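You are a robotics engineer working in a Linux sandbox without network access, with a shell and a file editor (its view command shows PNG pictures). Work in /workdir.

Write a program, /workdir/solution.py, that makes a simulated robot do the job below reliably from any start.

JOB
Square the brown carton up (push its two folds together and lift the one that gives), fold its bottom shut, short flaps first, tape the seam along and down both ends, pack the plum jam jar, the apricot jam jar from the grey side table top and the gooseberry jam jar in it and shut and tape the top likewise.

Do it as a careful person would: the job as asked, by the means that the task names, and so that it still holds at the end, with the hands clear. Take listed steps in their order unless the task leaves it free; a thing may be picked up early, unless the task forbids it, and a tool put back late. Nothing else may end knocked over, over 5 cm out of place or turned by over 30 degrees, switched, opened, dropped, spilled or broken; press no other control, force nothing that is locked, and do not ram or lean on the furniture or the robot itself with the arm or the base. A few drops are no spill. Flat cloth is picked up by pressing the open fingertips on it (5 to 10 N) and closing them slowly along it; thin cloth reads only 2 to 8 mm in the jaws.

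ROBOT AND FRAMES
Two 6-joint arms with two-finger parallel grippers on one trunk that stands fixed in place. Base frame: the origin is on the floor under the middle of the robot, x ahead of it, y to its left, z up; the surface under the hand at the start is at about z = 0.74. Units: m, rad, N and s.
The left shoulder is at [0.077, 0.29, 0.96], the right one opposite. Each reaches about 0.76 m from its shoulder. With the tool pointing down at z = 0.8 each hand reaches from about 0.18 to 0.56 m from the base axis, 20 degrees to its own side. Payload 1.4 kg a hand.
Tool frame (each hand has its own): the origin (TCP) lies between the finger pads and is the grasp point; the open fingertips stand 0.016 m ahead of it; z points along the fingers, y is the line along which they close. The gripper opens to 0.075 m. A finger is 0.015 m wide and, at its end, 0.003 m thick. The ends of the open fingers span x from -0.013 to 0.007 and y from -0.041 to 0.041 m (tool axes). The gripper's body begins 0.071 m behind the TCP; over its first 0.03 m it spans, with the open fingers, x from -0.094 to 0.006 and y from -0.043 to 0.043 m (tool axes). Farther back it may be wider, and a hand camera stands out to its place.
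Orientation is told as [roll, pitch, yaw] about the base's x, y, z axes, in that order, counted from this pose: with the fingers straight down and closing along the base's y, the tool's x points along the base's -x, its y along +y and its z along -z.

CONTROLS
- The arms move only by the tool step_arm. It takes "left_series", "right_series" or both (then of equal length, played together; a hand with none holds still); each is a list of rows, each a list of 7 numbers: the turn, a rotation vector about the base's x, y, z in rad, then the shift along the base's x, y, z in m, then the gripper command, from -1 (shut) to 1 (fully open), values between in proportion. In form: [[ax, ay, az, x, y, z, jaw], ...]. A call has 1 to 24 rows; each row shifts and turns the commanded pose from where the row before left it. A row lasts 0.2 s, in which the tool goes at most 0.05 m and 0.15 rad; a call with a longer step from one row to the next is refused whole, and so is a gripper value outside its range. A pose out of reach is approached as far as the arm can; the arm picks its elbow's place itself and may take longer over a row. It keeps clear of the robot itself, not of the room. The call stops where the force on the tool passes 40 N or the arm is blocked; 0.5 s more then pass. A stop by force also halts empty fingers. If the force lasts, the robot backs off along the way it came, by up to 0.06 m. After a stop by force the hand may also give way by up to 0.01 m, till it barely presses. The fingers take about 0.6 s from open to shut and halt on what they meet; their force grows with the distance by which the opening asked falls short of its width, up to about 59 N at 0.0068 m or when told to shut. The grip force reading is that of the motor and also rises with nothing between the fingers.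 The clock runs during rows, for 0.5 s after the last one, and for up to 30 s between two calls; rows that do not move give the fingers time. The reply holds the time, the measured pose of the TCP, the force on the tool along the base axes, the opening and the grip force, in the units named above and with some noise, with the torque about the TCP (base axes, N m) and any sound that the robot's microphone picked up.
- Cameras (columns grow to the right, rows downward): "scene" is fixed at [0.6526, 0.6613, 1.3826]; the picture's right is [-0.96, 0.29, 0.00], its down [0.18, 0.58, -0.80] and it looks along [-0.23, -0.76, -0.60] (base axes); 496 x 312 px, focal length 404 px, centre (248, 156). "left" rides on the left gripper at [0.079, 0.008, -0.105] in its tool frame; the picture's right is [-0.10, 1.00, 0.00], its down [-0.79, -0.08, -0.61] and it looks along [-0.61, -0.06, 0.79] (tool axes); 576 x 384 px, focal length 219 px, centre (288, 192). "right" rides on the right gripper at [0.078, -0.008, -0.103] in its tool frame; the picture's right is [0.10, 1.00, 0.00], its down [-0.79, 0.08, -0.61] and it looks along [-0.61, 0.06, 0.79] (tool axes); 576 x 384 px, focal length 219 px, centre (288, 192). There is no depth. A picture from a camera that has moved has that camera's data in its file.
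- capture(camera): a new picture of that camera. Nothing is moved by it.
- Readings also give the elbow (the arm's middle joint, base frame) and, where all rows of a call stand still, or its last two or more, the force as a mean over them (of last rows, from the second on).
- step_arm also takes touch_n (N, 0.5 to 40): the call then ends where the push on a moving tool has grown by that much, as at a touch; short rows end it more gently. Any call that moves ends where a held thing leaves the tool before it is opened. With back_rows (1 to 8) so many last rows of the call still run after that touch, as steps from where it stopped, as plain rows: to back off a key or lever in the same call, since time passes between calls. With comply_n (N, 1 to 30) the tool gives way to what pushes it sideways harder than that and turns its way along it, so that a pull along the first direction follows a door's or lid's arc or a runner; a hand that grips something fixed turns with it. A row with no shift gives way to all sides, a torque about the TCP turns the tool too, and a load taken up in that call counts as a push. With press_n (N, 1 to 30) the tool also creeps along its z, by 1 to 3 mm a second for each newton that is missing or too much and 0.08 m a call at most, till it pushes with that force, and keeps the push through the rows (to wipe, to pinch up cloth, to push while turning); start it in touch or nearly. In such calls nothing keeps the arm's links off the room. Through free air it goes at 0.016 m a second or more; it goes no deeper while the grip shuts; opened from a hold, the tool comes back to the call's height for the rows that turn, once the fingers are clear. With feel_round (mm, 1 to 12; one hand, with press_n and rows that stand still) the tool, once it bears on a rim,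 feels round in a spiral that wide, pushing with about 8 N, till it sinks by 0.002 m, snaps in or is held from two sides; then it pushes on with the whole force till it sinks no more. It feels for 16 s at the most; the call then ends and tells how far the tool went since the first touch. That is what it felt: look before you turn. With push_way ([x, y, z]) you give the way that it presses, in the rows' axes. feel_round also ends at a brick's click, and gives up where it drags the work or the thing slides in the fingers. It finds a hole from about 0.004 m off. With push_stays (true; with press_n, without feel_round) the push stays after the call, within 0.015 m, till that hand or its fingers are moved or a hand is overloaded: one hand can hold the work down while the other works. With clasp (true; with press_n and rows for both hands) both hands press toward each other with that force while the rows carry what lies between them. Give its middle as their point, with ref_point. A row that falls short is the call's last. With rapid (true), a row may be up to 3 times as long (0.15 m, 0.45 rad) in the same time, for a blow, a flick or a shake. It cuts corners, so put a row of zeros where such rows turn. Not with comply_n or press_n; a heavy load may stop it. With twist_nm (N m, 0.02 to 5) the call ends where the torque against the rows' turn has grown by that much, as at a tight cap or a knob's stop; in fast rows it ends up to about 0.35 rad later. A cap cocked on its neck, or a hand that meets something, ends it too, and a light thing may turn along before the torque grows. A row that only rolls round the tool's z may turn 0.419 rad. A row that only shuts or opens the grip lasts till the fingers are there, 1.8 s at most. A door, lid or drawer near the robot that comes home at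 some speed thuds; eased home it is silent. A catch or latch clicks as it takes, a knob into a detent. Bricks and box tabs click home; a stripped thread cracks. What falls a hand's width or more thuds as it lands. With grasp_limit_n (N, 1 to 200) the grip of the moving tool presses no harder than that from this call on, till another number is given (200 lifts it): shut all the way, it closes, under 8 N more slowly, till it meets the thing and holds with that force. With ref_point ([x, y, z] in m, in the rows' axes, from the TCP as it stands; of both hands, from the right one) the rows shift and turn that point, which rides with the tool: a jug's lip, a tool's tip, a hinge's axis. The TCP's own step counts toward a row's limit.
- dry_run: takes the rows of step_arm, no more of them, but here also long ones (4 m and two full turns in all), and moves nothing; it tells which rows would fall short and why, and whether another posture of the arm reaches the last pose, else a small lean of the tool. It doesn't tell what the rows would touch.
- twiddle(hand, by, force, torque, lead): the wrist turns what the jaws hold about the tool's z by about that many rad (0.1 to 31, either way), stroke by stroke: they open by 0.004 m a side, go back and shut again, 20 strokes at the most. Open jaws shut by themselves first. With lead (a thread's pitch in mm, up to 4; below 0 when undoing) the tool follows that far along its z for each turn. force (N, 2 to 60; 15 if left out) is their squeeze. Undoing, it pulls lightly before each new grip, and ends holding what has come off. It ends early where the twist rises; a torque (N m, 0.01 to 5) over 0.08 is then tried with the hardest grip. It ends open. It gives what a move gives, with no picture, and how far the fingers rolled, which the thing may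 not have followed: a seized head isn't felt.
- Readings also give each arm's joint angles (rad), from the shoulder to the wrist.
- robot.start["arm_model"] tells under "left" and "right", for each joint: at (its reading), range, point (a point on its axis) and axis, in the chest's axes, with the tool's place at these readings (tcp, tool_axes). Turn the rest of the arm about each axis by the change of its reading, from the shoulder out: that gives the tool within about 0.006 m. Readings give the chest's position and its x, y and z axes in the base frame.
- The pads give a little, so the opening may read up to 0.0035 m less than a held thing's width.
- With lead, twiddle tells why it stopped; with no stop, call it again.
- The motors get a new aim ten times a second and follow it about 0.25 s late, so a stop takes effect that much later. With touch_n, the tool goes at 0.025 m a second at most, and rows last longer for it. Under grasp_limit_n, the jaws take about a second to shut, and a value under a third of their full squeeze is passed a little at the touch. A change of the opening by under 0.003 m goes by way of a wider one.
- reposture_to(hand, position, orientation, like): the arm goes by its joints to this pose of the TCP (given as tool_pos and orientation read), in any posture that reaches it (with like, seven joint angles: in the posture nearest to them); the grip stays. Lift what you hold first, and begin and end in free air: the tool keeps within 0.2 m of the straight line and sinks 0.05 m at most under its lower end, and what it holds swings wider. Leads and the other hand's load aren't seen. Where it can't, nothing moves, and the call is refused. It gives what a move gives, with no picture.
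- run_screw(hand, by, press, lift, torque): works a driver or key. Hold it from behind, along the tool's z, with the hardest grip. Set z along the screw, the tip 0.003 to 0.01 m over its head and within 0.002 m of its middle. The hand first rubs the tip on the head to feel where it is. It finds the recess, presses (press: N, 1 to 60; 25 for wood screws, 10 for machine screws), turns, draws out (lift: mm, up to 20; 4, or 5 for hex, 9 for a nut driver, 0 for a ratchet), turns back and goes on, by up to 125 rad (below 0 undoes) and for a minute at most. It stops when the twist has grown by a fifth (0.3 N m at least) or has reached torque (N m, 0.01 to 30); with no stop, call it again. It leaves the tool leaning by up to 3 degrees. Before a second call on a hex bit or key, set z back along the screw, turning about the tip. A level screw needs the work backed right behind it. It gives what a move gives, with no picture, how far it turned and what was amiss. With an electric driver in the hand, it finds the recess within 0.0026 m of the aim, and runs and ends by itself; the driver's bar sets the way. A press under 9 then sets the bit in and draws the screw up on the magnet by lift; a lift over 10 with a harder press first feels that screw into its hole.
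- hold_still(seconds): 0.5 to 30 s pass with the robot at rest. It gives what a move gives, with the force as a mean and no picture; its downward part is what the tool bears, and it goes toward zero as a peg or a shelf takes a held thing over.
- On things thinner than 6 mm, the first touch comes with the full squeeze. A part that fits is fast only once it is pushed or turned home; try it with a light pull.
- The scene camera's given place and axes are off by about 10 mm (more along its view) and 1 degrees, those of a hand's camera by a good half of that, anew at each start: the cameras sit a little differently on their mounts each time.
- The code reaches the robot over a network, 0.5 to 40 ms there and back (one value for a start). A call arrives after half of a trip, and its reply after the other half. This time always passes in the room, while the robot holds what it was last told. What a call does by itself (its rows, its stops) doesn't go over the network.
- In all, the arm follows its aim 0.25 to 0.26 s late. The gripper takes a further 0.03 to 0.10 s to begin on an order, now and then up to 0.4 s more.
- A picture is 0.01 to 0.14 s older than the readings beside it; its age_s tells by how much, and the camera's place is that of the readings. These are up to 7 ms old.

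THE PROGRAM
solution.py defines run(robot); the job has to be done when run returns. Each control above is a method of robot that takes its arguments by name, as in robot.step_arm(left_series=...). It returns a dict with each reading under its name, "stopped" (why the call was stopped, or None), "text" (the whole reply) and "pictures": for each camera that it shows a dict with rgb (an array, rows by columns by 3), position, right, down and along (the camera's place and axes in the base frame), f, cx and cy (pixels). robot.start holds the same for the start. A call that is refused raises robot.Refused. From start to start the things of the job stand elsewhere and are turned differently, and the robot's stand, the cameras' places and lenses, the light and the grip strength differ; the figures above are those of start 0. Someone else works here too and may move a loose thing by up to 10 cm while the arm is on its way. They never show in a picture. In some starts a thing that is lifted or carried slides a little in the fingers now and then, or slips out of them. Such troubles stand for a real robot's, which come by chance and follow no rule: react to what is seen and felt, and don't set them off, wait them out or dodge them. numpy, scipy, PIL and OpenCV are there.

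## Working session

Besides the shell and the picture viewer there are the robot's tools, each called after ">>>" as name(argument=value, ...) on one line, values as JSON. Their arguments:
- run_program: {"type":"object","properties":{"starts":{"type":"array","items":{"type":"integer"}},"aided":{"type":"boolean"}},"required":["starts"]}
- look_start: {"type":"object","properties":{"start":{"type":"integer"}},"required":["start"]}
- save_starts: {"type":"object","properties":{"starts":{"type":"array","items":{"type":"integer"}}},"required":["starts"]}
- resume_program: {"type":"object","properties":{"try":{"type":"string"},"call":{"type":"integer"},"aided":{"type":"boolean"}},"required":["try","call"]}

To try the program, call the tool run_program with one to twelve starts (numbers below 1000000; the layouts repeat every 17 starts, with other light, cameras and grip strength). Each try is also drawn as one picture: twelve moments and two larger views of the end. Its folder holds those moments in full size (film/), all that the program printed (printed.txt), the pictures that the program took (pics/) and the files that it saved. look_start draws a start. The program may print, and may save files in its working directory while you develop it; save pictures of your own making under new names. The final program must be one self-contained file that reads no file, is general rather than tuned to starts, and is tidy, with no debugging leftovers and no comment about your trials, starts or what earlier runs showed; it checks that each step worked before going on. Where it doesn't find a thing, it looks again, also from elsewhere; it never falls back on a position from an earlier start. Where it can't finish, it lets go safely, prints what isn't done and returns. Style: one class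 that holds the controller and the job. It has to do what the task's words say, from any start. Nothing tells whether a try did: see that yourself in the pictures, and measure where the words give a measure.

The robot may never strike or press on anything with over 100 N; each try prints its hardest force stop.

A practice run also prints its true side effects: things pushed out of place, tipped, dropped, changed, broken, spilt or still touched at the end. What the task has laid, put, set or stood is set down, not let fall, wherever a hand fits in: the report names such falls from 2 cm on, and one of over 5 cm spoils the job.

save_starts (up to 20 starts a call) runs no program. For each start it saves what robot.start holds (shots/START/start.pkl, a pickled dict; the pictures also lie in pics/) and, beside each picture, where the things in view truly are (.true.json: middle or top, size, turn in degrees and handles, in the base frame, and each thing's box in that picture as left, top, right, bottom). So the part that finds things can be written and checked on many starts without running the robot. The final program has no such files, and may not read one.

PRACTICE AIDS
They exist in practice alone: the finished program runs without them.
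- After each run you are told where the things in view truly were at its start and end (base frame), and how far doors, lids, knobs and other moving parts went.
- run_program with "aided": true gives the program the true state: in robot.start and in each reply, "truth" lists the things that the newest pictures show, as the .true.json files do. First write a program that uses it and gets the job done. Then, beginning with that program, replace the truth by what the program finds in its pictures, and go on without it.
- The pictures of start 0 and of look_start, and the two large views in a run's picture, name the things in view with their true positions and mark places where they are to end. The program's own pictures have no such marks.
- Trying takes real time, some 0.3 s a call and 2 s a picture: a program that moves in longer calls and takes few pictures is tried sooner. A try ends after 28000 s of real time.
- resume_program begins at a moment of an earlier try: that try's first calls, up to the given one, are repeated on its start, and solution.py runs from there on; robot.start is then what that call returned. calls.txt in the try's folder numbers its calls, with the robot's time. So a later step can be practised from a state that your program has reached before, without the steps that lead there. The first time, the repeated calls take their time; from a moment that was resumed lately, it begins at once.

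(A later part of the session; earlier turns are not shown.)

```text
truly, at the start (base frame, m): brown carton middle [0.428, -0.301, 0.742], turned -135.0 degrees; plum jam jar middle [0.648, -0.273, 0.771], turned 22.0 degrees; brown carton inside top [0.398, -0.271, 0.813], turned -135.0 degrees; apricot jam jar middle [0.618, -0.1, 0.771], turned 148.0 degrees; gooseberry jam jar middle [0.745, -0.19, 0.771], turned -95.0 degrees; brown carton back bottom flap middle [0.27, -0.34, 0.751], turned to 0.0 degrees (shut 90.0, open 0.0); brown carton front bottom flap middle [0.369, -0.241, 0.742], turned to 0.0 degrees (shut 90.0, open 0.0); brown carton right bottom flap middle [0.251, -0.364, 0.744], turned to -0.0 degrees (shut 90.0, open 0.0); brown carton left bottom flap middle [0.393, -0.223, 0.748], turned to 0.0 degrees (shut 90.0, open 0.0); brown carton back wall middle [0.329, -0.399, 0.751], turned to 178.0 degrees (shut 90.0, open 0.0); brown carton left wall middle [0.449, -0.279, 0.748], turned to 2.0 degrees (shut 90.0, open 0.0); brown carton back top flap middle [0.388, -0.459, 0.751], turned to 0.0 degrees (shut 90.0, open 0.0); brown carton front top flap middle [0.487, -0.36, 0.742], turned to 0.0 degrees (shut 90.0, open 0.0); brown carton left top flap middle [0.506, -0.336, 0.748], turned to 0.0 degrees (shut 90.0, open 0.0); red tape gun middle [0.237, -0.617, 0.769], turned -39.0 degrees; carton leaflet middle [0.597, -0.568, 0.873], turned -135.0 degrees
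truly, at the end (base frame, m): brown carton middle [0.511, -0.146, 0.79], turned -52.0 degrees; brown carton back wall middle [0.402, -0.239, 0.79], turned to 92.8 degrees (shut 90.0, open 0.0); brown carton back top flap middle [0.43, -0.217, 0.838], turned to 90.1 degrees (shut 90.0, open 0.0); red tape gun middle [0.201, -0.639, 0.769], turned 4.0 degrees; brown carton left top flap middle [0.417, -0.139, 0.834], turned to 89.9 degrees (shut 90.0, open 0.0); brown carton front top flap middle [0.483, -0.168, 0.838], turned to 90.2 degrees (shut 90.0, open 0.0); brown carton left wall middle [0.394, -0.112, 0.79], turned to 87.2 degrees (shut 90.0, open 0.0); carton leaflet middle [0.597, -0.568, 0.873], turned -135.0 degrees
truly, parts that move: brown carton back bottom flap turns from 90 (shut) to 0 (open) degrees: 0 at the start, -12.6 to 90.5 on the way, 90 at the end; brown carton front bottom flap turns from 90 (shut) to 0 (open) degrees: 0 at the start, -1 to 90.3 on the way, 90 at the end; brown carton right bottom flap turns from 90 (shut) to 0 (open) degrees: -0 at the start, -0 to 155.1 on the way, 90.4 at the end; brown carton left bottom flap turns from 90 (shut) to 0 (open) degrees: 0 at the start, 0 to 154.3 on the way, 89.7 at the end; brown carton back wall turns from 90 (shut) to 0 (open) degrees: 178 at the start, 46.4 to 178 on the way, 92.8 at the end; brown carton left wall turns from 90 (shut) to 0 (open) degrees: 2 at the start, 2 to 133.6 on the way, 87.2 at the end; brown carton back top flap turns from 90 (shut) to 0 (open) degrees: 0 at the start, -1.5 to 90.4 on the way, 90.1 at the end; brown carton front top flap turns from 90 (shut) to 0 (open) degrees: 0 at the start, -1.4 to 90.2 on the way, 90.2 at the end
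Done: the carton holds 3 jars and is taped at both ends.
found:71 gun:90 placed:138 opened:190 squared:190 standing:213 short:244 overfolded:293 long:340 half:362 edge:369 down:374 laid:386 taped:393 flipped:434 plum:470 apricot:502 
!506 the gooseberry jar has been moved @take_jar<move_jar<fetch_jar<pack_jar
 
!529 the gooseberry jar has been moved @take_jar<move_jar<fetch_jar<pack_jar
 gooseberry:580 packed:588 short:618 overfolded:644 long:717 half:741 edge:748 down:755 laid:767 taped:774 cpu 85

start 28: the program ran to its end; ended at 1409 s after 788 calls; force stops 0; side effects: none; picture: runs/081_start28/film.png
truly, at the start (base frame, m): plum jam jar middle [0.58, 0.004, 0.771], turned -61.0 degrees; brown carton inside top [0.428, -0.1, 0.813], turned -158.0 degrees; apricot jam jar middle [0.694, 0.144, 0.771], turned -174.0 degrees; gooseberry jam jar middle [0.541, 0.09, 0.771], turned -60.0 degrees; brown carton back wall middle [0.313, -0.192, 0.751], turned to 178.0 degrees (shut 90.0, open 0.0); brown carton back top flap middle [0.344, -0.269, 0.751], turned to 0.0 degrees (shut 90.0, open 0.0); brown carton back bottom flap middle [0.282, -0.114, 0.751], turned to 0.0 degrees (shut 90.0, open 0.0); brown carton right bottom flap middle [0.256, -0.128, 0.744], turned to -0.0 degrees (shut 90.0, open 0.0); brown carton front top flap middle [0.474, -0.217, 0.742], turned to 0.0 degrees (shut 90.0, open 0.0); brown carton left wall middle [0.471, -0.128, 0.748], turned to 2.0 degrees (shut 90.0, open 0.0); brown carton left top flap middle [0.501, -0.202, 0.748], turned to 0.0 degrees (shut 90.0, open 0.0); brown carton front bottom flap middle [0.412, -0.062, 0.742], turned to 0.0 degrees (shut 90.0, open 0.0); brown carton left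 bottom flap middle [0.441, -0.054, 0.748], turned to 0.0 degrees (shut 90.0, open 0.0); red tape gun middle [0.257, -0.435, 0.769], turned -45.0 degrees; carton leaflet middle [0.67, -0.292, 0.873], turned -131.0 degrees
truly, at the end (base frame, m): brown carton middle [0.486, -0.039, 0.79], turned -47.0 degrees; red tape gun middle [0.25, -0.473, 0.769], turned 12.0 degrees; brown carton back wall middle [0.384, -0.141, 0.79], turned to 92.7 degrees (shut 90.0, open 0.0); brown carton back top flap middle [0.411, -0.117, 0.838], turned to 90.2 degrees (shut 90.0, open 0.0); brown carton right top flap middle [0.479, -0.14, 0.832], turned to 93.1 degrees (shut 90.0, open 0.0); brown carton right wall middle [0.504, -0.165, 0.79], turned to 87.3 degrees (shut 90.0, open 0.0); brown carton left top flap middle [0.391, -0.04, 0.834], turned to 90.0 degrees (shut 90.0, open 0.0); brown carton front top flap middle [0.46, -0.063, 0.838], turned to 90.3 degrees (shut 90.0, open 0.0); carton leaflet middle [0.67, -0.292, 0.873], turned -131.0 degrees; light switch rocker middle [0.66, -0.519, 1.193], turned to 7.0 degrees (shut -7.0, open 7.0)
truly, parts that move: brown carton back wall turns from 90 (shut) to 0 (open) degrees: 178 at the start, 46.2 to 178 on the way, 92.7 at the end; brown carton back top flap turns from 90 (shut) to 0 (open) degrees: 0 at the start, -3.2 to 90.4 on the way, 90.2 at the end; brown carton back bottom flap turns from 90 (shut) to 0 (open) degrees: 0 at the start, -1.4 to 90.5 on the way, 90 at the end; brown carton right bottom flap turns from 90 (shut) to 0 (open) degrees: -0 at the start, -0 to 153.4 on the way, 90.3 at the end; brown carton front top flap turns from 90 (shut) to 0 (open) degrees: 0 at the start, -3.1 to 90.3 on the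 way, 90.3 at the end; brown carton left wall turns from 90 (shut) to 0 (open) degrees: 2 at the start, 2 to 133.8 on the way, 87.3 at the end; brown carton left top flap turns from 90 (shut) to 0 (open) degrees: 0 at the start, 0 to 107.3 on the way, 90 at the end; brown carton front bottom flap turns from 90 (shut) to 0 (open) degrees: 0 at the start, -0.1 to 90.4 on the way, 90 at the end
Done: the carton holds 3 jars and is taped at both ends.
found:71 gun:91 placed:177 opened:228 squared:228 standing:248 short:279 overfolded:327 long:365 half:388 edge:395 down:403 laid:415 taped:422 flipped:462 plum:507 apricot:550 gooseberry:591 packed:598 short:627 overfolded:653 long:730 half:751 edge:758 down:765 laid:777 taped:784 cpu 92

start 30: the program ran to its end; ended at 1402 s after 786 calls; force stops 0; side effects: none; picture: runs/081_start30/film.png
truly, at the start (base frame, m): brown carton middle [0.412, -0.287, 0.742], turned -153.0 degrees; plum jam jar middle [0.52, -0.158, 0.771], turned 118.0 degrees; brown carton inside top [0.393, -0.25, 0.813], turned -153.0 degrees; apricot jam jar middle [0.651, -0.068, 0.771], turned 84.0 degrees; gooseberry jam jar middle [0.761, -0.177, 0.771], turned 13.0 degrees; brown carton back wall middle [0.286, -0.35, 0.751], turned to 178.0 degrees (shut 90.0, open 0.0); brown carton back bottom flap middle [0.249, -0.275, 0.751], turned to 0.0 degrees (shut 90.0, open 0.0); brown carton back top flap middle [0.324, -0.425, 0.751], turned to 0.0 degrees (shut 90.0, open 0.0); brown carton right bottom flap middle [0.224, -0.292, 0.744], turned to -0.0 degrees (shut 90.0, open 0.0); brown carton front bottom flap middle [0.374, -0.212, 0.742], turned to 0.0 degrees (shut 90.0, open 0.0); brown carton left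 wall middle [0.439, -0.274, 0.748], turned to 2.0 degrees (shut 90.0, open 0.0); brown carton front top flap middle [0.449, -0.362, 0.742], turned to 0.0 degrees (shut 90.0, open 0.0); brown carton left bottom flap middle [0.403, -0.202, 0.748], turned to 0.0 degrees (shut 90.0, open 0.0); brown carton left top flap middle [0.474, -0.345, 0.748], turned to 0.0 degrees (shut 90.0, open 0.0); red tape gun middle [0.221, -0.568, 0.769], turned -31.0 degrees; carton leaflet middle [0.597, -0.568, 0.873], turned -135.0 degrees
truly, at the end (base frame, m): brown carton middle [0.512, -0.132, 0.79], turned -50.0 degrees; red tape gun middle [0.193, -0.625, 0.769], turned -6.0 degrees; brown carton back wall middle [0.407, -0.229, 0.79], turned to 92.8 degrees (shut 90.0, open 0.0); brown carton back top flap middle [0.434, -0.206, 0.838], turned to 90.2 degrees (shut 90.0, open 0.0); brown carton right top flap middle [0.501, -0.232, 0.834], turned to 90.0 degrees (shut 90.0, open 0.0); brown carton left top flap middle [0.418, -0.129, 0.834], turned to 89.9 degrees (shut 90.0, open 0.0); brown carton front top flap middle [0.485, -0.155, 0.838], turned to 90.3 degrees (shut 90.0, open 0.0); carton leaflet middle [0.597, -0.568, 0.873], turned -135.0 degrees; brown carton left wall middle [0.394, -0.103, 0.79], turned to 87.2 degrees (shut 90.0, open 0.0)
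truly, parts that move: brown carton back wall turns from 90 (shut) to 0 (open) degrees: 178 at the start, 45 to 178 on the way, 92.8 at the end; brown carton back bottom flap turns from 90 (shut) to 0 (open) degrees: 0 at the start, -6.9 to 90.5 on the way, 90 at the end; brown carton back top flap turns from 90 (shut) to 0 (open) degrees: 0 at the start, -1.5 to 90.4 on the way, 90.2 at the end; brown carton right bottom flap turns from 90 (shut) to 0 (open) degrees: -0 at the start, -0 to 152.6 on the way, 89.8 at the end; brown carton front bottom flap turns from 90 (shut) to 0 (open) degrees: 0 at the start, -0.1 to 90.4 on the way, 90 at the end; brown carton left wall turns from 90 (shut) to 0 (open) degrees: 2 at the start, 2 to 135 on the way, 87.2 at the end; brown carton front top flap turns from 90 (shut) to 0 (open) degrees: 0 at the start, -1.4 to 90.3 on the way, 90.3 at the end; brown carton left bottom flap turns from 90 (shut) to 0 (open) degrees: 0 at the start, 0 to 152.5 on the way, 89.7 at the end
Done: the carton holds 3 jars and is taped at both ends.
found:70 gun:89 placed:138 opened:188 squared:188 standing:208 short:239 overfolded:282 long:322 half:342 edge:349 down:356 laid:368 taped:375 flipped:416 plum:436 apricot:474 
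!478 the gooseberry jar has been moved @take_jar<move_jar<fetch_jar<pack_jar
 
!502 the gooseberry jar has been moved @take_jar<move_jar<fetch_jar<pack_jar
 
!518 the gooseberry jar has been moved @take_jar<move_jar<fetch_jar<pack_jar
 
!542 the gooseberry jar has been moved @take_jar<move_jar<fetch_jar<pack_jar
 gooseberry:592 packed:599 short:626 overfolded:653 long:728 half:749 edge:756 down:762 laid:775 taped:782 cpu 87

start 32: the program ran to its end; ended at 1827 s after 1015 calls; force stops 0; side effects: none; picture: runs/081_start32/film.png
truly, at the start (base frame, m): brown carton middle [0.428, -0.141, 0.742], turned -141.0 degrees; plum jam jar middle [0.575, -0.079, 0.771], turned -46.0 degrees; brown carton inside top [0.402, -0.109, 0.813], turned -141.0 degrees; apricot jam jar middle [0.416, 0.033, 0.772], turned 118.0 degrees; gooseberry jam jar middle [0.627, -0.14, 0.771], turned 169.0 degrees; brown carton back top flap middle [0.372, -0.294, 0.751], turned to 0.0 degrees (shut 90.0, open 0.0); carton leaflet middle [0.526, -0.427, 0.873], turned -135.0 degrees; brown carton back wall middle [0.319, -0.229, 0.751], turned to 178.0 degrees (shut 90.0, open 0.0); brown carton front top flap middle [0.481, -0.207, 0.742], turned to 0.0 degrees (shut 90.0, open 0.0); brown carton left top flap middle [0.502, -0.185, 0.748], turned to 0.0 degrees (shut 90.0, open 0.0); brown carton left bottom flap middle [0.401, -0.06, 0.748], turned to 0.0 degrees (shut 90.0, open 0.0); brown carton front bottom flap middle [0.375, -0.076, 0.742], turned to -0.0 degrees (shut 90.0, open 0.0); brown carton back bottom flap middle [0.267, -0.164, 0.751], turned to 0.0 degrees (shut 90.0, open 0.0); brown carton left wall middle [0.452, -0.122, 0.748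], turned to 2.0 degrees (shut 90.0, open 0.0); red tape gun middle [0.139, -0.442, 0.769], turned -50.0 degrees
truly, at the end (base frame, m): brown carton middle [0.357, -0.144, 0.79], turned 133.0 degrees; red tape gun middle [0.19, -0.545, 0.769], turned -1.0 degrees; carton leaflet middle [0.526, -0.427, 0.873], turned -135.0 degrees; brown carton front top flap middle [0.383, -0.12, 0.838], turned to 90.3 degrees (shut 90.0, open 0.0); brown carton left top flap middle [0.451, -0.143, 0.834], turned to 90.5 degrees (shut 90.0, open 0.0); light switch rocker middle [0.554, -0.554, 1.193], turned to 7.0 degrees (shut -7.0, open 7.0); brown carton left wall middle [0.477, -0.168, 0.79], turned to 87.3 degrees (shut 90.0, open 0.0); brown carton right top flap middle [0.364, -0.043, 0.834], turned to 90.0 degrees (shut 90.0, open 0.0); brown carton back top flap middle [0.432, -0.066, 0.838], turned to 90.3 degrees (shut 90.0, open 0.0)
truly, parts that move: brown carton back top flap turns from 90 (shut) to 0 (open) degrees: 0 at the start, -2 to 90.3 on the way, 90.3 at the end; brown carton back wall turns from 90 (shut) to 0 (open) degrees: 178 at the start, 45 to 178 on the way, 92.7 at the end; brown carton front top flap turns from 90 (shut) to 0 (open) degrees: 0 at the start, -2.8 to 90.4 on the way, 90.3 at the end; brown carton left top flap turns from 90 (shut) to 0 (open) degrees: 0 at the start, 0 to 151.5 on the way, 90.5 at the end; brown carton left bottom flap turns from 90 (shut) to 0 (open) degrees: 0 at the start, 0 to 154.3 on the way, 90.8 at the end; brown carton front bottom flap turns from 90 (shut) to 0 (open) degrees: -0 at the start, -0.1 to 90.4 on the way, 90 at the end; brown carton back bottom flap turns from 90 (shut) to 0 (open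) degrees: 0 at the start, -4.9 to 90.4 on the way, 90 at the end; brown carton left wall turns from 90 (shut) to 0 (open) degrees: 2 at the start, 2 to 135 on the way, 87.3 at the end
Done: the carton holds 3 jars and is taped at both ends.
found:77 gun:102 placed:174 opened:226 squared:226 standing:247 short:278 overfolded:325 long:364 half:384 edge:391 down:399 
!405 the tape was cut on the way @tape_seam<shut_and_tape
 overfolded:438 long:486 half:506 edge:513 down:519 
!525 the tape was cut on the way @tape_seam<shut_and_tape
 overfolded:545 long:592 half:615 edge:622 down:629 laid:641 taped:648 flipped:687 
!718 the plum slipped out of the fingers @take_jar<pack_jar
 plum:749 apricot:789 gooseberry:829 packed:836 short:866 overfolded:891 long:956 half:980 edge:987 down:992 laid:1004 taped:1011 cpu 111

start 34: the program ran to its end; ended at 1589 s after 893 calls; force stops 0; side effects: jam apricot on the floor; picture: runs/081_start34/film.png
truly, at the start (base frame, m): brown carton middle [0.425, -0.12, 0.742], turned -135.0 degrees; plum jam jar middle [0.693, 0.174, 0.771], turned -81.0 degrees; brown carton inside top [0.395, -0.09, 0.813], turned -135.0 degrees; apricot jam jar middle [0.568, 0.063, 0.771], turned 64.0 degrees; gooseberry jam jar middle [0.657, -0.061, 0.771], turned 150.0 degrees; brown carton back bottom flap middle [0.267, -0.159, 0.751], turned to 0.0 degrees (shut 90.0, open 0.0); brown carton back wall middle [0.326, -0.218, 0.751], turned to 178.0 degrees (shut 90.0, open 0.0); brown carton front bottom flap middle [0.366, -0.06, 0.742], turned to 0.0 degrees (shut 90.0, open 0.0); brown carton left bottom flap middle [0.39, -0.042, 0.748], turned to 0.0 degrees (shut 90.0, open 0.0); brown carton left wall middle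 [0.446, -0.099, 0.748], turned to 2.0 degrees (shut 90.0, open 0.0); brown carton back top flap middle [0.385, -0.278, 0.751], turned to 0.0 degrees (shut 90.0, open 0.0); brown carton front top flap middle [0.484, -0.179, 0.742], turned to 0.0 degrees (shut 90.0, open 0.0); brown carton left top flap middle [0.503, -0.155, 0.748], turned to 0.0 degrees (shut 90.0, open 0.0); red tape gun middle [0.247, -0.416, 0.769], turned -40.0 degrees; dish cloth middle [0.664, 0.565, 0.915], its own corners [[0.625, 0.57, 0.901], [0.625, 0.496, 0.903], [0.766, 0.521, 0.901], [0.633, 0.691, 0.901]], 39% lying open; carton leaflet middle [0.632, -0.392, 0.873], turned -135.0 degrees
truly, at the end (base frame, m): brown carton middle [0.541, 0.197, 0.145], turned -112.0 degrees; apricot jam jar middle [0.352, 0.165, 0.026], turned 153.0 degrees; red tape gun middle [0.263, -0.494, 0.769], turned 13.0 degrees; carton leaflet middle [0.632, -0.392, 0.873], turned -135.0 degrees
truly, parts that move: brown carton back bottom flap turns from 90 (shut) to 0 (open) degrees: 0 at the start, -5.6 to 90.4 on the way, 89.9 at the end; brown carton back wall turns from 90 (shut) to 0 (open) degrees: 178 at the start, 45.9 to 178 on the way, 92.8 at the end; brown carton front bottom flap turns from 90 (shut) to 0 (open) degrees: 0 at the start, -1.5 to 90.4 on the way, 89.9 at the end; brown carton left bottom flap turns from 90 (shut) to 0 (open) degrees: 0 at the start, 0 to 153.2 on the way, 89.7 at the end; brown carton left wall turns from 90 (shut) to 0 (open) degrees: 2 at the start, 2 to 134.1 on the way, 87.2 at the end; brown carton back top flap turns from 90 (shut) to 0 (open) degrees: 0 at the start, -2 to 5.8 on the way, 0.3 at the end; brown carton front top flap turns from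 90 (shut) to 0 (open) degrees: 0 at the start, -22.9 to 9.5 on the way, -12.3 at the end; brown carton left top flap turns from 90 (shut) to 0 (open) degrees: 0 at the start, -15.6 to 1.6 on the way, -4.5 at the end
Stopped: the carton is not to be seen. Not done: shutting and taping the top.
found:71 gun:91 placed:142 opened:195 squared:195 standing:215 short:246 overfolded:289 long:329 half:351 edge:358 down:365 laid:377 taped:384 flipped:423 plum:469 apricot:505 gooseberry:543 packed:550 short:584 overfolded:606 long:691 
!714 the tape did not catch on the end wall @tape_seam<shut_and_tape
 overfolded:735 long:783 
!806 the tape did not catch on the end wall @tape_seam<shut_and_tape
 
!838 the carton is not to be seen @seek<refind_carton
 
!863 the carton is not to be seen @seek<refind_carton
 
!886 the carton is not to be seen @seek<refind_carton
 cpu 166

start 35: the program ran to its end; ended at 1375 s after 778 calls; force stops 0; side effects: none; picture: runs/081_start35/film.png
truly, at the start (base frame, m): plum jam jar middle [0.668, -0.147, 0.771], turned -155.0 degrees; brown carton inside top [0.409, -0.138, 0.813], turned -133.0 degrees; apricot jam jar middle [0.592, -0.074, 0.771], turned -177.0 degrees; gooseberry jam jar middle [0.632, -0.249, 0.771], turned 168.0 degrees; brown carton back bottom flap middle [0.283, -0.212, 0.751], turned to 0.0 degrees (shut 90.0, open 0.0); brown carton back wall middle [0.344, -0.269, 0.751], turned to 178.0 degrees (shut 90.0, open 0.0); brown carton left bottom flap middle [0.402, -0.09, 0.748], turned to 0.0 degrees (shut 90.0, open 0.0); brown carton front bottom flap middle [0.378, -0.109, 0.742], turned to 0.0 degrees (shut 90.0, open 0.0); brown carton back top flap middle [0.406, -0.326,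 0.751], turned to 0.0 degrees (shut 90.0, open 0.0); brown carton left wall middle [0.46, -0.144, 0.748], turned to 2.0 degrees (shut 90.0, open 0.0); brown carton front top flap middle [0.501, -0.224, 0.742], turned to 0.0 degrees (shut 90.0, open 0.0); brown carton left top flap middle [0.519, -0.199, 0.748], turned to 0.0 degrees (shut 90.0, open 0.0); red tape gun middle [0.233, -0.456, 0.769], turned -39.0 degrees; carton leaflet middle [0.632, -0.462, 0.873], turned -135.0 degrees
truly, at the end (base frame, m): brown carton middle [0.394, -0.177, 0.79], turned 132.0 degrees; red tape gun middle [0.213, -0.524, 0.769], turned 9.0 degrees; brown carton front top flap middle [0.42, -0.152, 0.838], turned to 90.3 degrees (shut 90.0, open 0.0); carton leaflet middle [0.632, -0.462, 0.873], turned -135.0 degrees; brown carton right top flap middle [0.401, -0.076, 0.834], turned to 89.9 degrees (shut 90.0, open 0.0); brown carton back top flap middle [0.469, -0.099, 0.838], turned to 90.3 degrees (shut 90.0, open 0.0); brown carton right wall middle [0.376, -0.051, 0.79], turned to 87.2 degrees (shut 90.0, open 0.0)
truly, parts that move: brown carton back bottom flap turns from 90 (shut) to 0 (open) degrees: 0 at the start, -4.5 to 90.4 on the way, 90 at the end; brown carton back wall turns from 90 (shut) to 0 (open) degrees: 178 at the start, 45.4 to 178 on the way, 92.8 at the end; brown carton left bottom flap turns from 90 (shut) to 0 (open) degrees: 0 at the start, 0 to 153.8 on the way, 89.7 at the end; brown carton front bottom flap turns from 90 (shut) to 0 (open) degrees: 0 at the start, -0.1 to 90.4 on the way, 90 at the end; brown carton back top flap turns from 90 (shut) to 0 (open) degrees: 0 at the start, -2.1 to 90.3 on the way, 90.3 at the end; brown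 carton left wall turns from 90 (shut) to 0 (open) degrees: 2 at the start, 2 to 134.6 on the way, 87.2 at the end; brown carton front top flap turns from 90 (shut) to 0 (open) degrees: 0 at the start, -0.4 to 90.4 on the way, 90.3 at the end; brown carton left top flap turns from 90 (shut) to 0 (open) degrees: 0 at the start, 0 to 149.8 on the way, 90 at the end
Done: the carton holds 3 jars and is taped at both ends.
found:75 gun:108 placed:177 opened:226 squared:226 standing:246 short:277 overfolded:323 long:363 half:387 edge:394 down:400 laid:412 taped:419 flipped:457 plum:500 apricot:550 gooseberry:591 packed:598 short:629 overfolded:653 long:724 half:743 edge:750 down:755 laid:767 taped:774 cpu 87
```

```bash
cd /workdir && cp -r src bak/src_081 && grep -A150 "CK plum" runs/081_start34/log.txt | grep -v "^ *[0-9]* [lr] -\?[0-9]*>" | cut -c1-200 | head -90; grep -B12 "CK flipped" runs/081_start34/log.txt | cut -c1-200
```

```text
CK plum call 469 t 862 cpu 64
pack apricot 0.056
move apricot left (0.9, 0.04, 0) (0.561,0.113,0.736) (0.343,-0.267,0.740) L (0.12,-0.19,0.00)
[473]      jar apricot True (0.87,0.42) err(-5,4,2) tilt 0 
[476] |l tip(-50.6,-36.7,322.8) e(-0.9,1.0,0.6) r0 F(1.1,-1.0,0.4) w50.1
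[477] |l tip(-68.2,-19.9,313.9) e(-5.5,-4.8,-2.1) r1 F(0.6,0.1,0.2) w50.1
[485]      jar apricot True (1.00,0.42) err(1,1,6) tilt 0 
[490]      jar apricot True (1.00,0.42) err(0,0,0) tilt 0 
[493] |r tip(71.0,-33.0,-105.7) e(-1.9,-1.3,-0.3) r1 F(0.3,1.4,-0.1) w50.1
[494] |r tip(67.9,-18.7,-106.6) e(-2.2,-1.9,-0.4) r0 F(0.3,2.0,-0.1) w50.1
[501] |r tip(-3.1,-18.9,86.8) e(0.2,0.1,-1.1) r0 F(0.1,2.4,0.0) w50.1
CK apricot call 505 t 931 cpu 69
pack gooseberry 0.066
move gooseberry left (0.9, 0.04, 0) (0.660,0.027,0.743) (0.361,-0.284,0.740) L (0.12,-0.17,0.00)
[509]      jar gooseberry True (1.00,0.42) err(-7,5,1) tilt 0 
[516] |l tip(76.8,-37.7,326.8) e(0.8,0.5,-0.3) r0 F(1.7,-1.3,0.5) w50.1
[517] |l tip(57.2,-25.0,319.2) e(-5.4,-9.3,-2.6) r2 F(0.4,0.4,0.1) w50.1
[525]      jar gooseberry True (1.00,0.42) err(-1,5,7) tilt 0 
[530]      jar gooseberry True (1.00,0.42) err(1,0,-2) tilt 0 
[533] |r tip(98.2,-25.4,-104.8) e(-1.9,-1.8,-1.4) r1 F(0.2,1.8,0.0) w49.7
[534] |r tip(95.7,-21.0,-105.5) e(-1.5,-2.4,-1.5) r1 F(0.2,2.1,0.0) w49.7
[539] |r tip(-43.7,-18.5,33.5) e(0.5,0.5,-0.4) r0 F(0.1,-0.4,0.1) w49.7
CK gooseberry call 543 t 1000 cpu 72
     fit 0.947
[549]      carton True moved (1,-6,0) y (0.00,0.00,1.00) open 87.5 fb:90 lb:90 bb:89 rb:68 ft:17 lt:15 bt:17
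     truth 11 res 0.8 moved (2,3,-22) (0.0,-0.1,1.0) open 87.2 fb:90 lb:89 bb:89 rb:89
CK packed call 550 t 1009 cpu 73
stroke right ('left', 'top') (0.0,0.2,1.0)
stroke left ('right', 'top') (0.6,0.3,1.0)
     confirm the carton left 39859 0.02
     fit 0.959
[583]      carton True moved (-1,2,0) y (0.00,0.00,1.00) open 87.5 fb:90 lb:90 bb:89 rb:68 ft:16 lt:53 bt:22 rt:56
     truth 11 res 0.9 moved (0,3,-22) (0.0,-0.1,-1.6) open 87.2 fb:90 lb:89 bb:89 rb:89
CK short call 584 t 1049 cpu 76
pinch 5.551115123125783e-17 1 0.1
     fit 0.962
[602]      carton True moved (-8,3,0) y (0.00,0.00,1.00) open 87.4 fb:90 lb:90 bb:89 rb:68 ft:21 lt:7 bt:21 rt:56
     truth 12 res 1.0 moved (8,1,-22) (0.0,0.0,-1.4) open 87.2 fb:90 lb:89 bb:90 rb:89
[605]      gun True (0.98,0.90) err(2,1,0) 2.4 tilt 0
CK overfolded call 606 t 1107 cpu 78
stroke left ('back', 'top') (0.0,-0.8,-1.0)
stroke right ('front', 'top') (0.5,-0.2,1.0)
press 0.4 1
     confirm the carton left 35438 0.07
[612] |l tip(-70.7,17.8,135.7) e(-13.5,-17.4,3.8) r4 F(-0.6,-10.3,-1.7) w36.0
     confirm the carton right 35644 0.08
     confirm the carton left 32254 0.08
[681] |l tip(-96.9,34.0,74.0) e(-25.6,-21.7,-1.9) r6 F(2.3,-10.6,0.6) w25.9 |r tip(-16.9,48.8,57.5) e(3.1,-3.9,1.5) r3 F(0.4,-10.2,0.3) w0.0
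steep 0.4499999999967802
[683] |l tip(-90.9,26.0,77.2) e(-19.6,-29.7,1.4) r5 F(-2.7,-3.9,0.2) w25.9
     fit 0.948
[690]      carton True moved (-2,-14,0) y (0.00,0.00,1.00) open 87.7 fb:90 lb:90 bb:89 rb:68 ft:90 lt:22 bt:90 rt:90
     truth 11 res 1.0 moved (1,9,-22) (0.1,-0.1,-2.8) open 87.2 fb:90 lb:89 bb:90 rb:68 ft:-17 rt:-21
CK long call 691 t 1206 cpu 81
[695]      gun True (0.98,0.92) err(2,0,0) 1.2 tilt 0
     regrip (-1.0,-0.4,0.0)
[701] |r tip(141.7,-64.9,-343.9) e(0.5,0.2,-0.7) r0 F(-0.3,2.9,-0.1) w21.8
steady (0.400,1.100,-1.571,0.075,0.081)
[705] -122 -50 roller (-117.3,1.3,-52.2) a 97 F (-0.3,0.9,0.6) left (97,-11,-24) (2.1,-0.8,-4.7)
[709] -116 -50 roller (-70.5,10.7,-53.4) a 104 F (1.9,1.3,0.1) left (129,-14,-52) (0.9,-0.5,-2.5)
[710] -110 -50 roller (-69.9,10.7,-54.1) a 104 F (2.6,0.4,-1.0) left (129,-14,-52) (0.8,-0.5,-2.8)
[711] -104 -50 roller (-68.8,9.4,-54.0) a 103 F (2.9,0.8,-0.4) left (130,-14,-52) (0.7,-0.5,-2.9)
[712] -98 -50 roller (-67.7,7.3,-54.2) a 102 F (3.2,1.3,-0.3) left (130,-14,-52) (0.7,-0.5,-2.8)
[713] -98 -3 roller (-64.3,7.3,-5.3) a 102 F (2.8,1.5,1.1) left (133,-14,-52) (0.3,-0.5,-3.2)
[714] -94 -3 roller (-90.6,1.5,-5.9) a 97 F (-0.4,1.6,1.2) left (131,-13,-47) (-0.2,-0.3,1.3)
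Trying again: the tape did not catch on the end wall.
!714 the tape did not catch on the end wall @tape_seam<shut_and_tape
     bb:90 ft:-17 lw:87 ls:7 rt:-19 | F (-51,-22,7) 129.0 90 
     fit 0.933
[731]      carton True moved (-26,43,0) y (0.00,0.00,1.00) open 87.4 fb:90 lb:90 bb:89 rb:68 ft:-7 lt:20 bt:90 rt:90
     truth 11 res 1.2 moved (-2,-2,-22) (0.0,-0.1,-1.8) open 87.2 fb:90 lb:89 bb:89 rb:89 ft:-17 rt:-19
[734]      gun True (0.98,0.89) err(3,0,0) 0.5 tilt 0
CK overfolded call 735 t 1284 cpu 86
stroke left ('back', 'top') (0.0,-0.8,-1.0)
stroke right ('front', 'top') (0.5,-0.2,1.0)
     confirm the carton right 26960 0.00
[393] |l tip(38.8,71.4,147.4) e(1.7,-0.6,-3.5) r1 F(-0.1,0.0,-4.6) w0.0 |r tip(34.4,71.0,2.0) e(-2.7,-1.0,4.6) r1 F(0.0,-2.4,2.3) w0.0
[395] |l tip(63.7,-95.6,147.6) e(1.7,3.4,-3.3) r1 F(0.5,-0.6,-4.3) w0.0 |r tip(60.6,-101.3,-0.2) e(-1.5,-2.4,2.4) r1 F(0.3,-1.5,2.9) w0.0
[397] |l tip(-46.7,-10.7,145.0) e(1.3,-6.7,-5.9) r1 F(-0.8,0.5,-4.6) w0.0 |r tip(-51.3,-6.9,1.3) e(-3.4,-3.0,3.9) r2 F(0.4,-0.2,3.9) w0.0
     fit 0.952
[405]      carton True moved (1,-3,22) y (0.00,0.00,1.00) open 87.3 fb:90 lb:90 bb:89 rb:68
     truth 11 res 0.9 moved (1,-4,-22) (0.1,0.0,2.7) open 87.2 fb:90 lb:90 bb:90 rb:68
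carry right 2.03
     confirm the carton right 54627 0.16
[411] |r tip(3.0,85.2,3.0) e(0.0,-1.8,1.0) r0 F(0.0,0.5,-0.1) w2.3
     fit 0.945
[422]      carton True moved (-2,-1,0) y (0.00,0.00,1.00) open 87.4 fb:90 lb:90 bb:89 rb:68 lt:12 bt:17
     truth 12 res 0.9 moved (1,-2,-22) (0.1,-0.1,-1.3) open 87.2 fb:90 lb:89 bb:90 rb:89
CK flipped call 423 t 773 cpu 60
```

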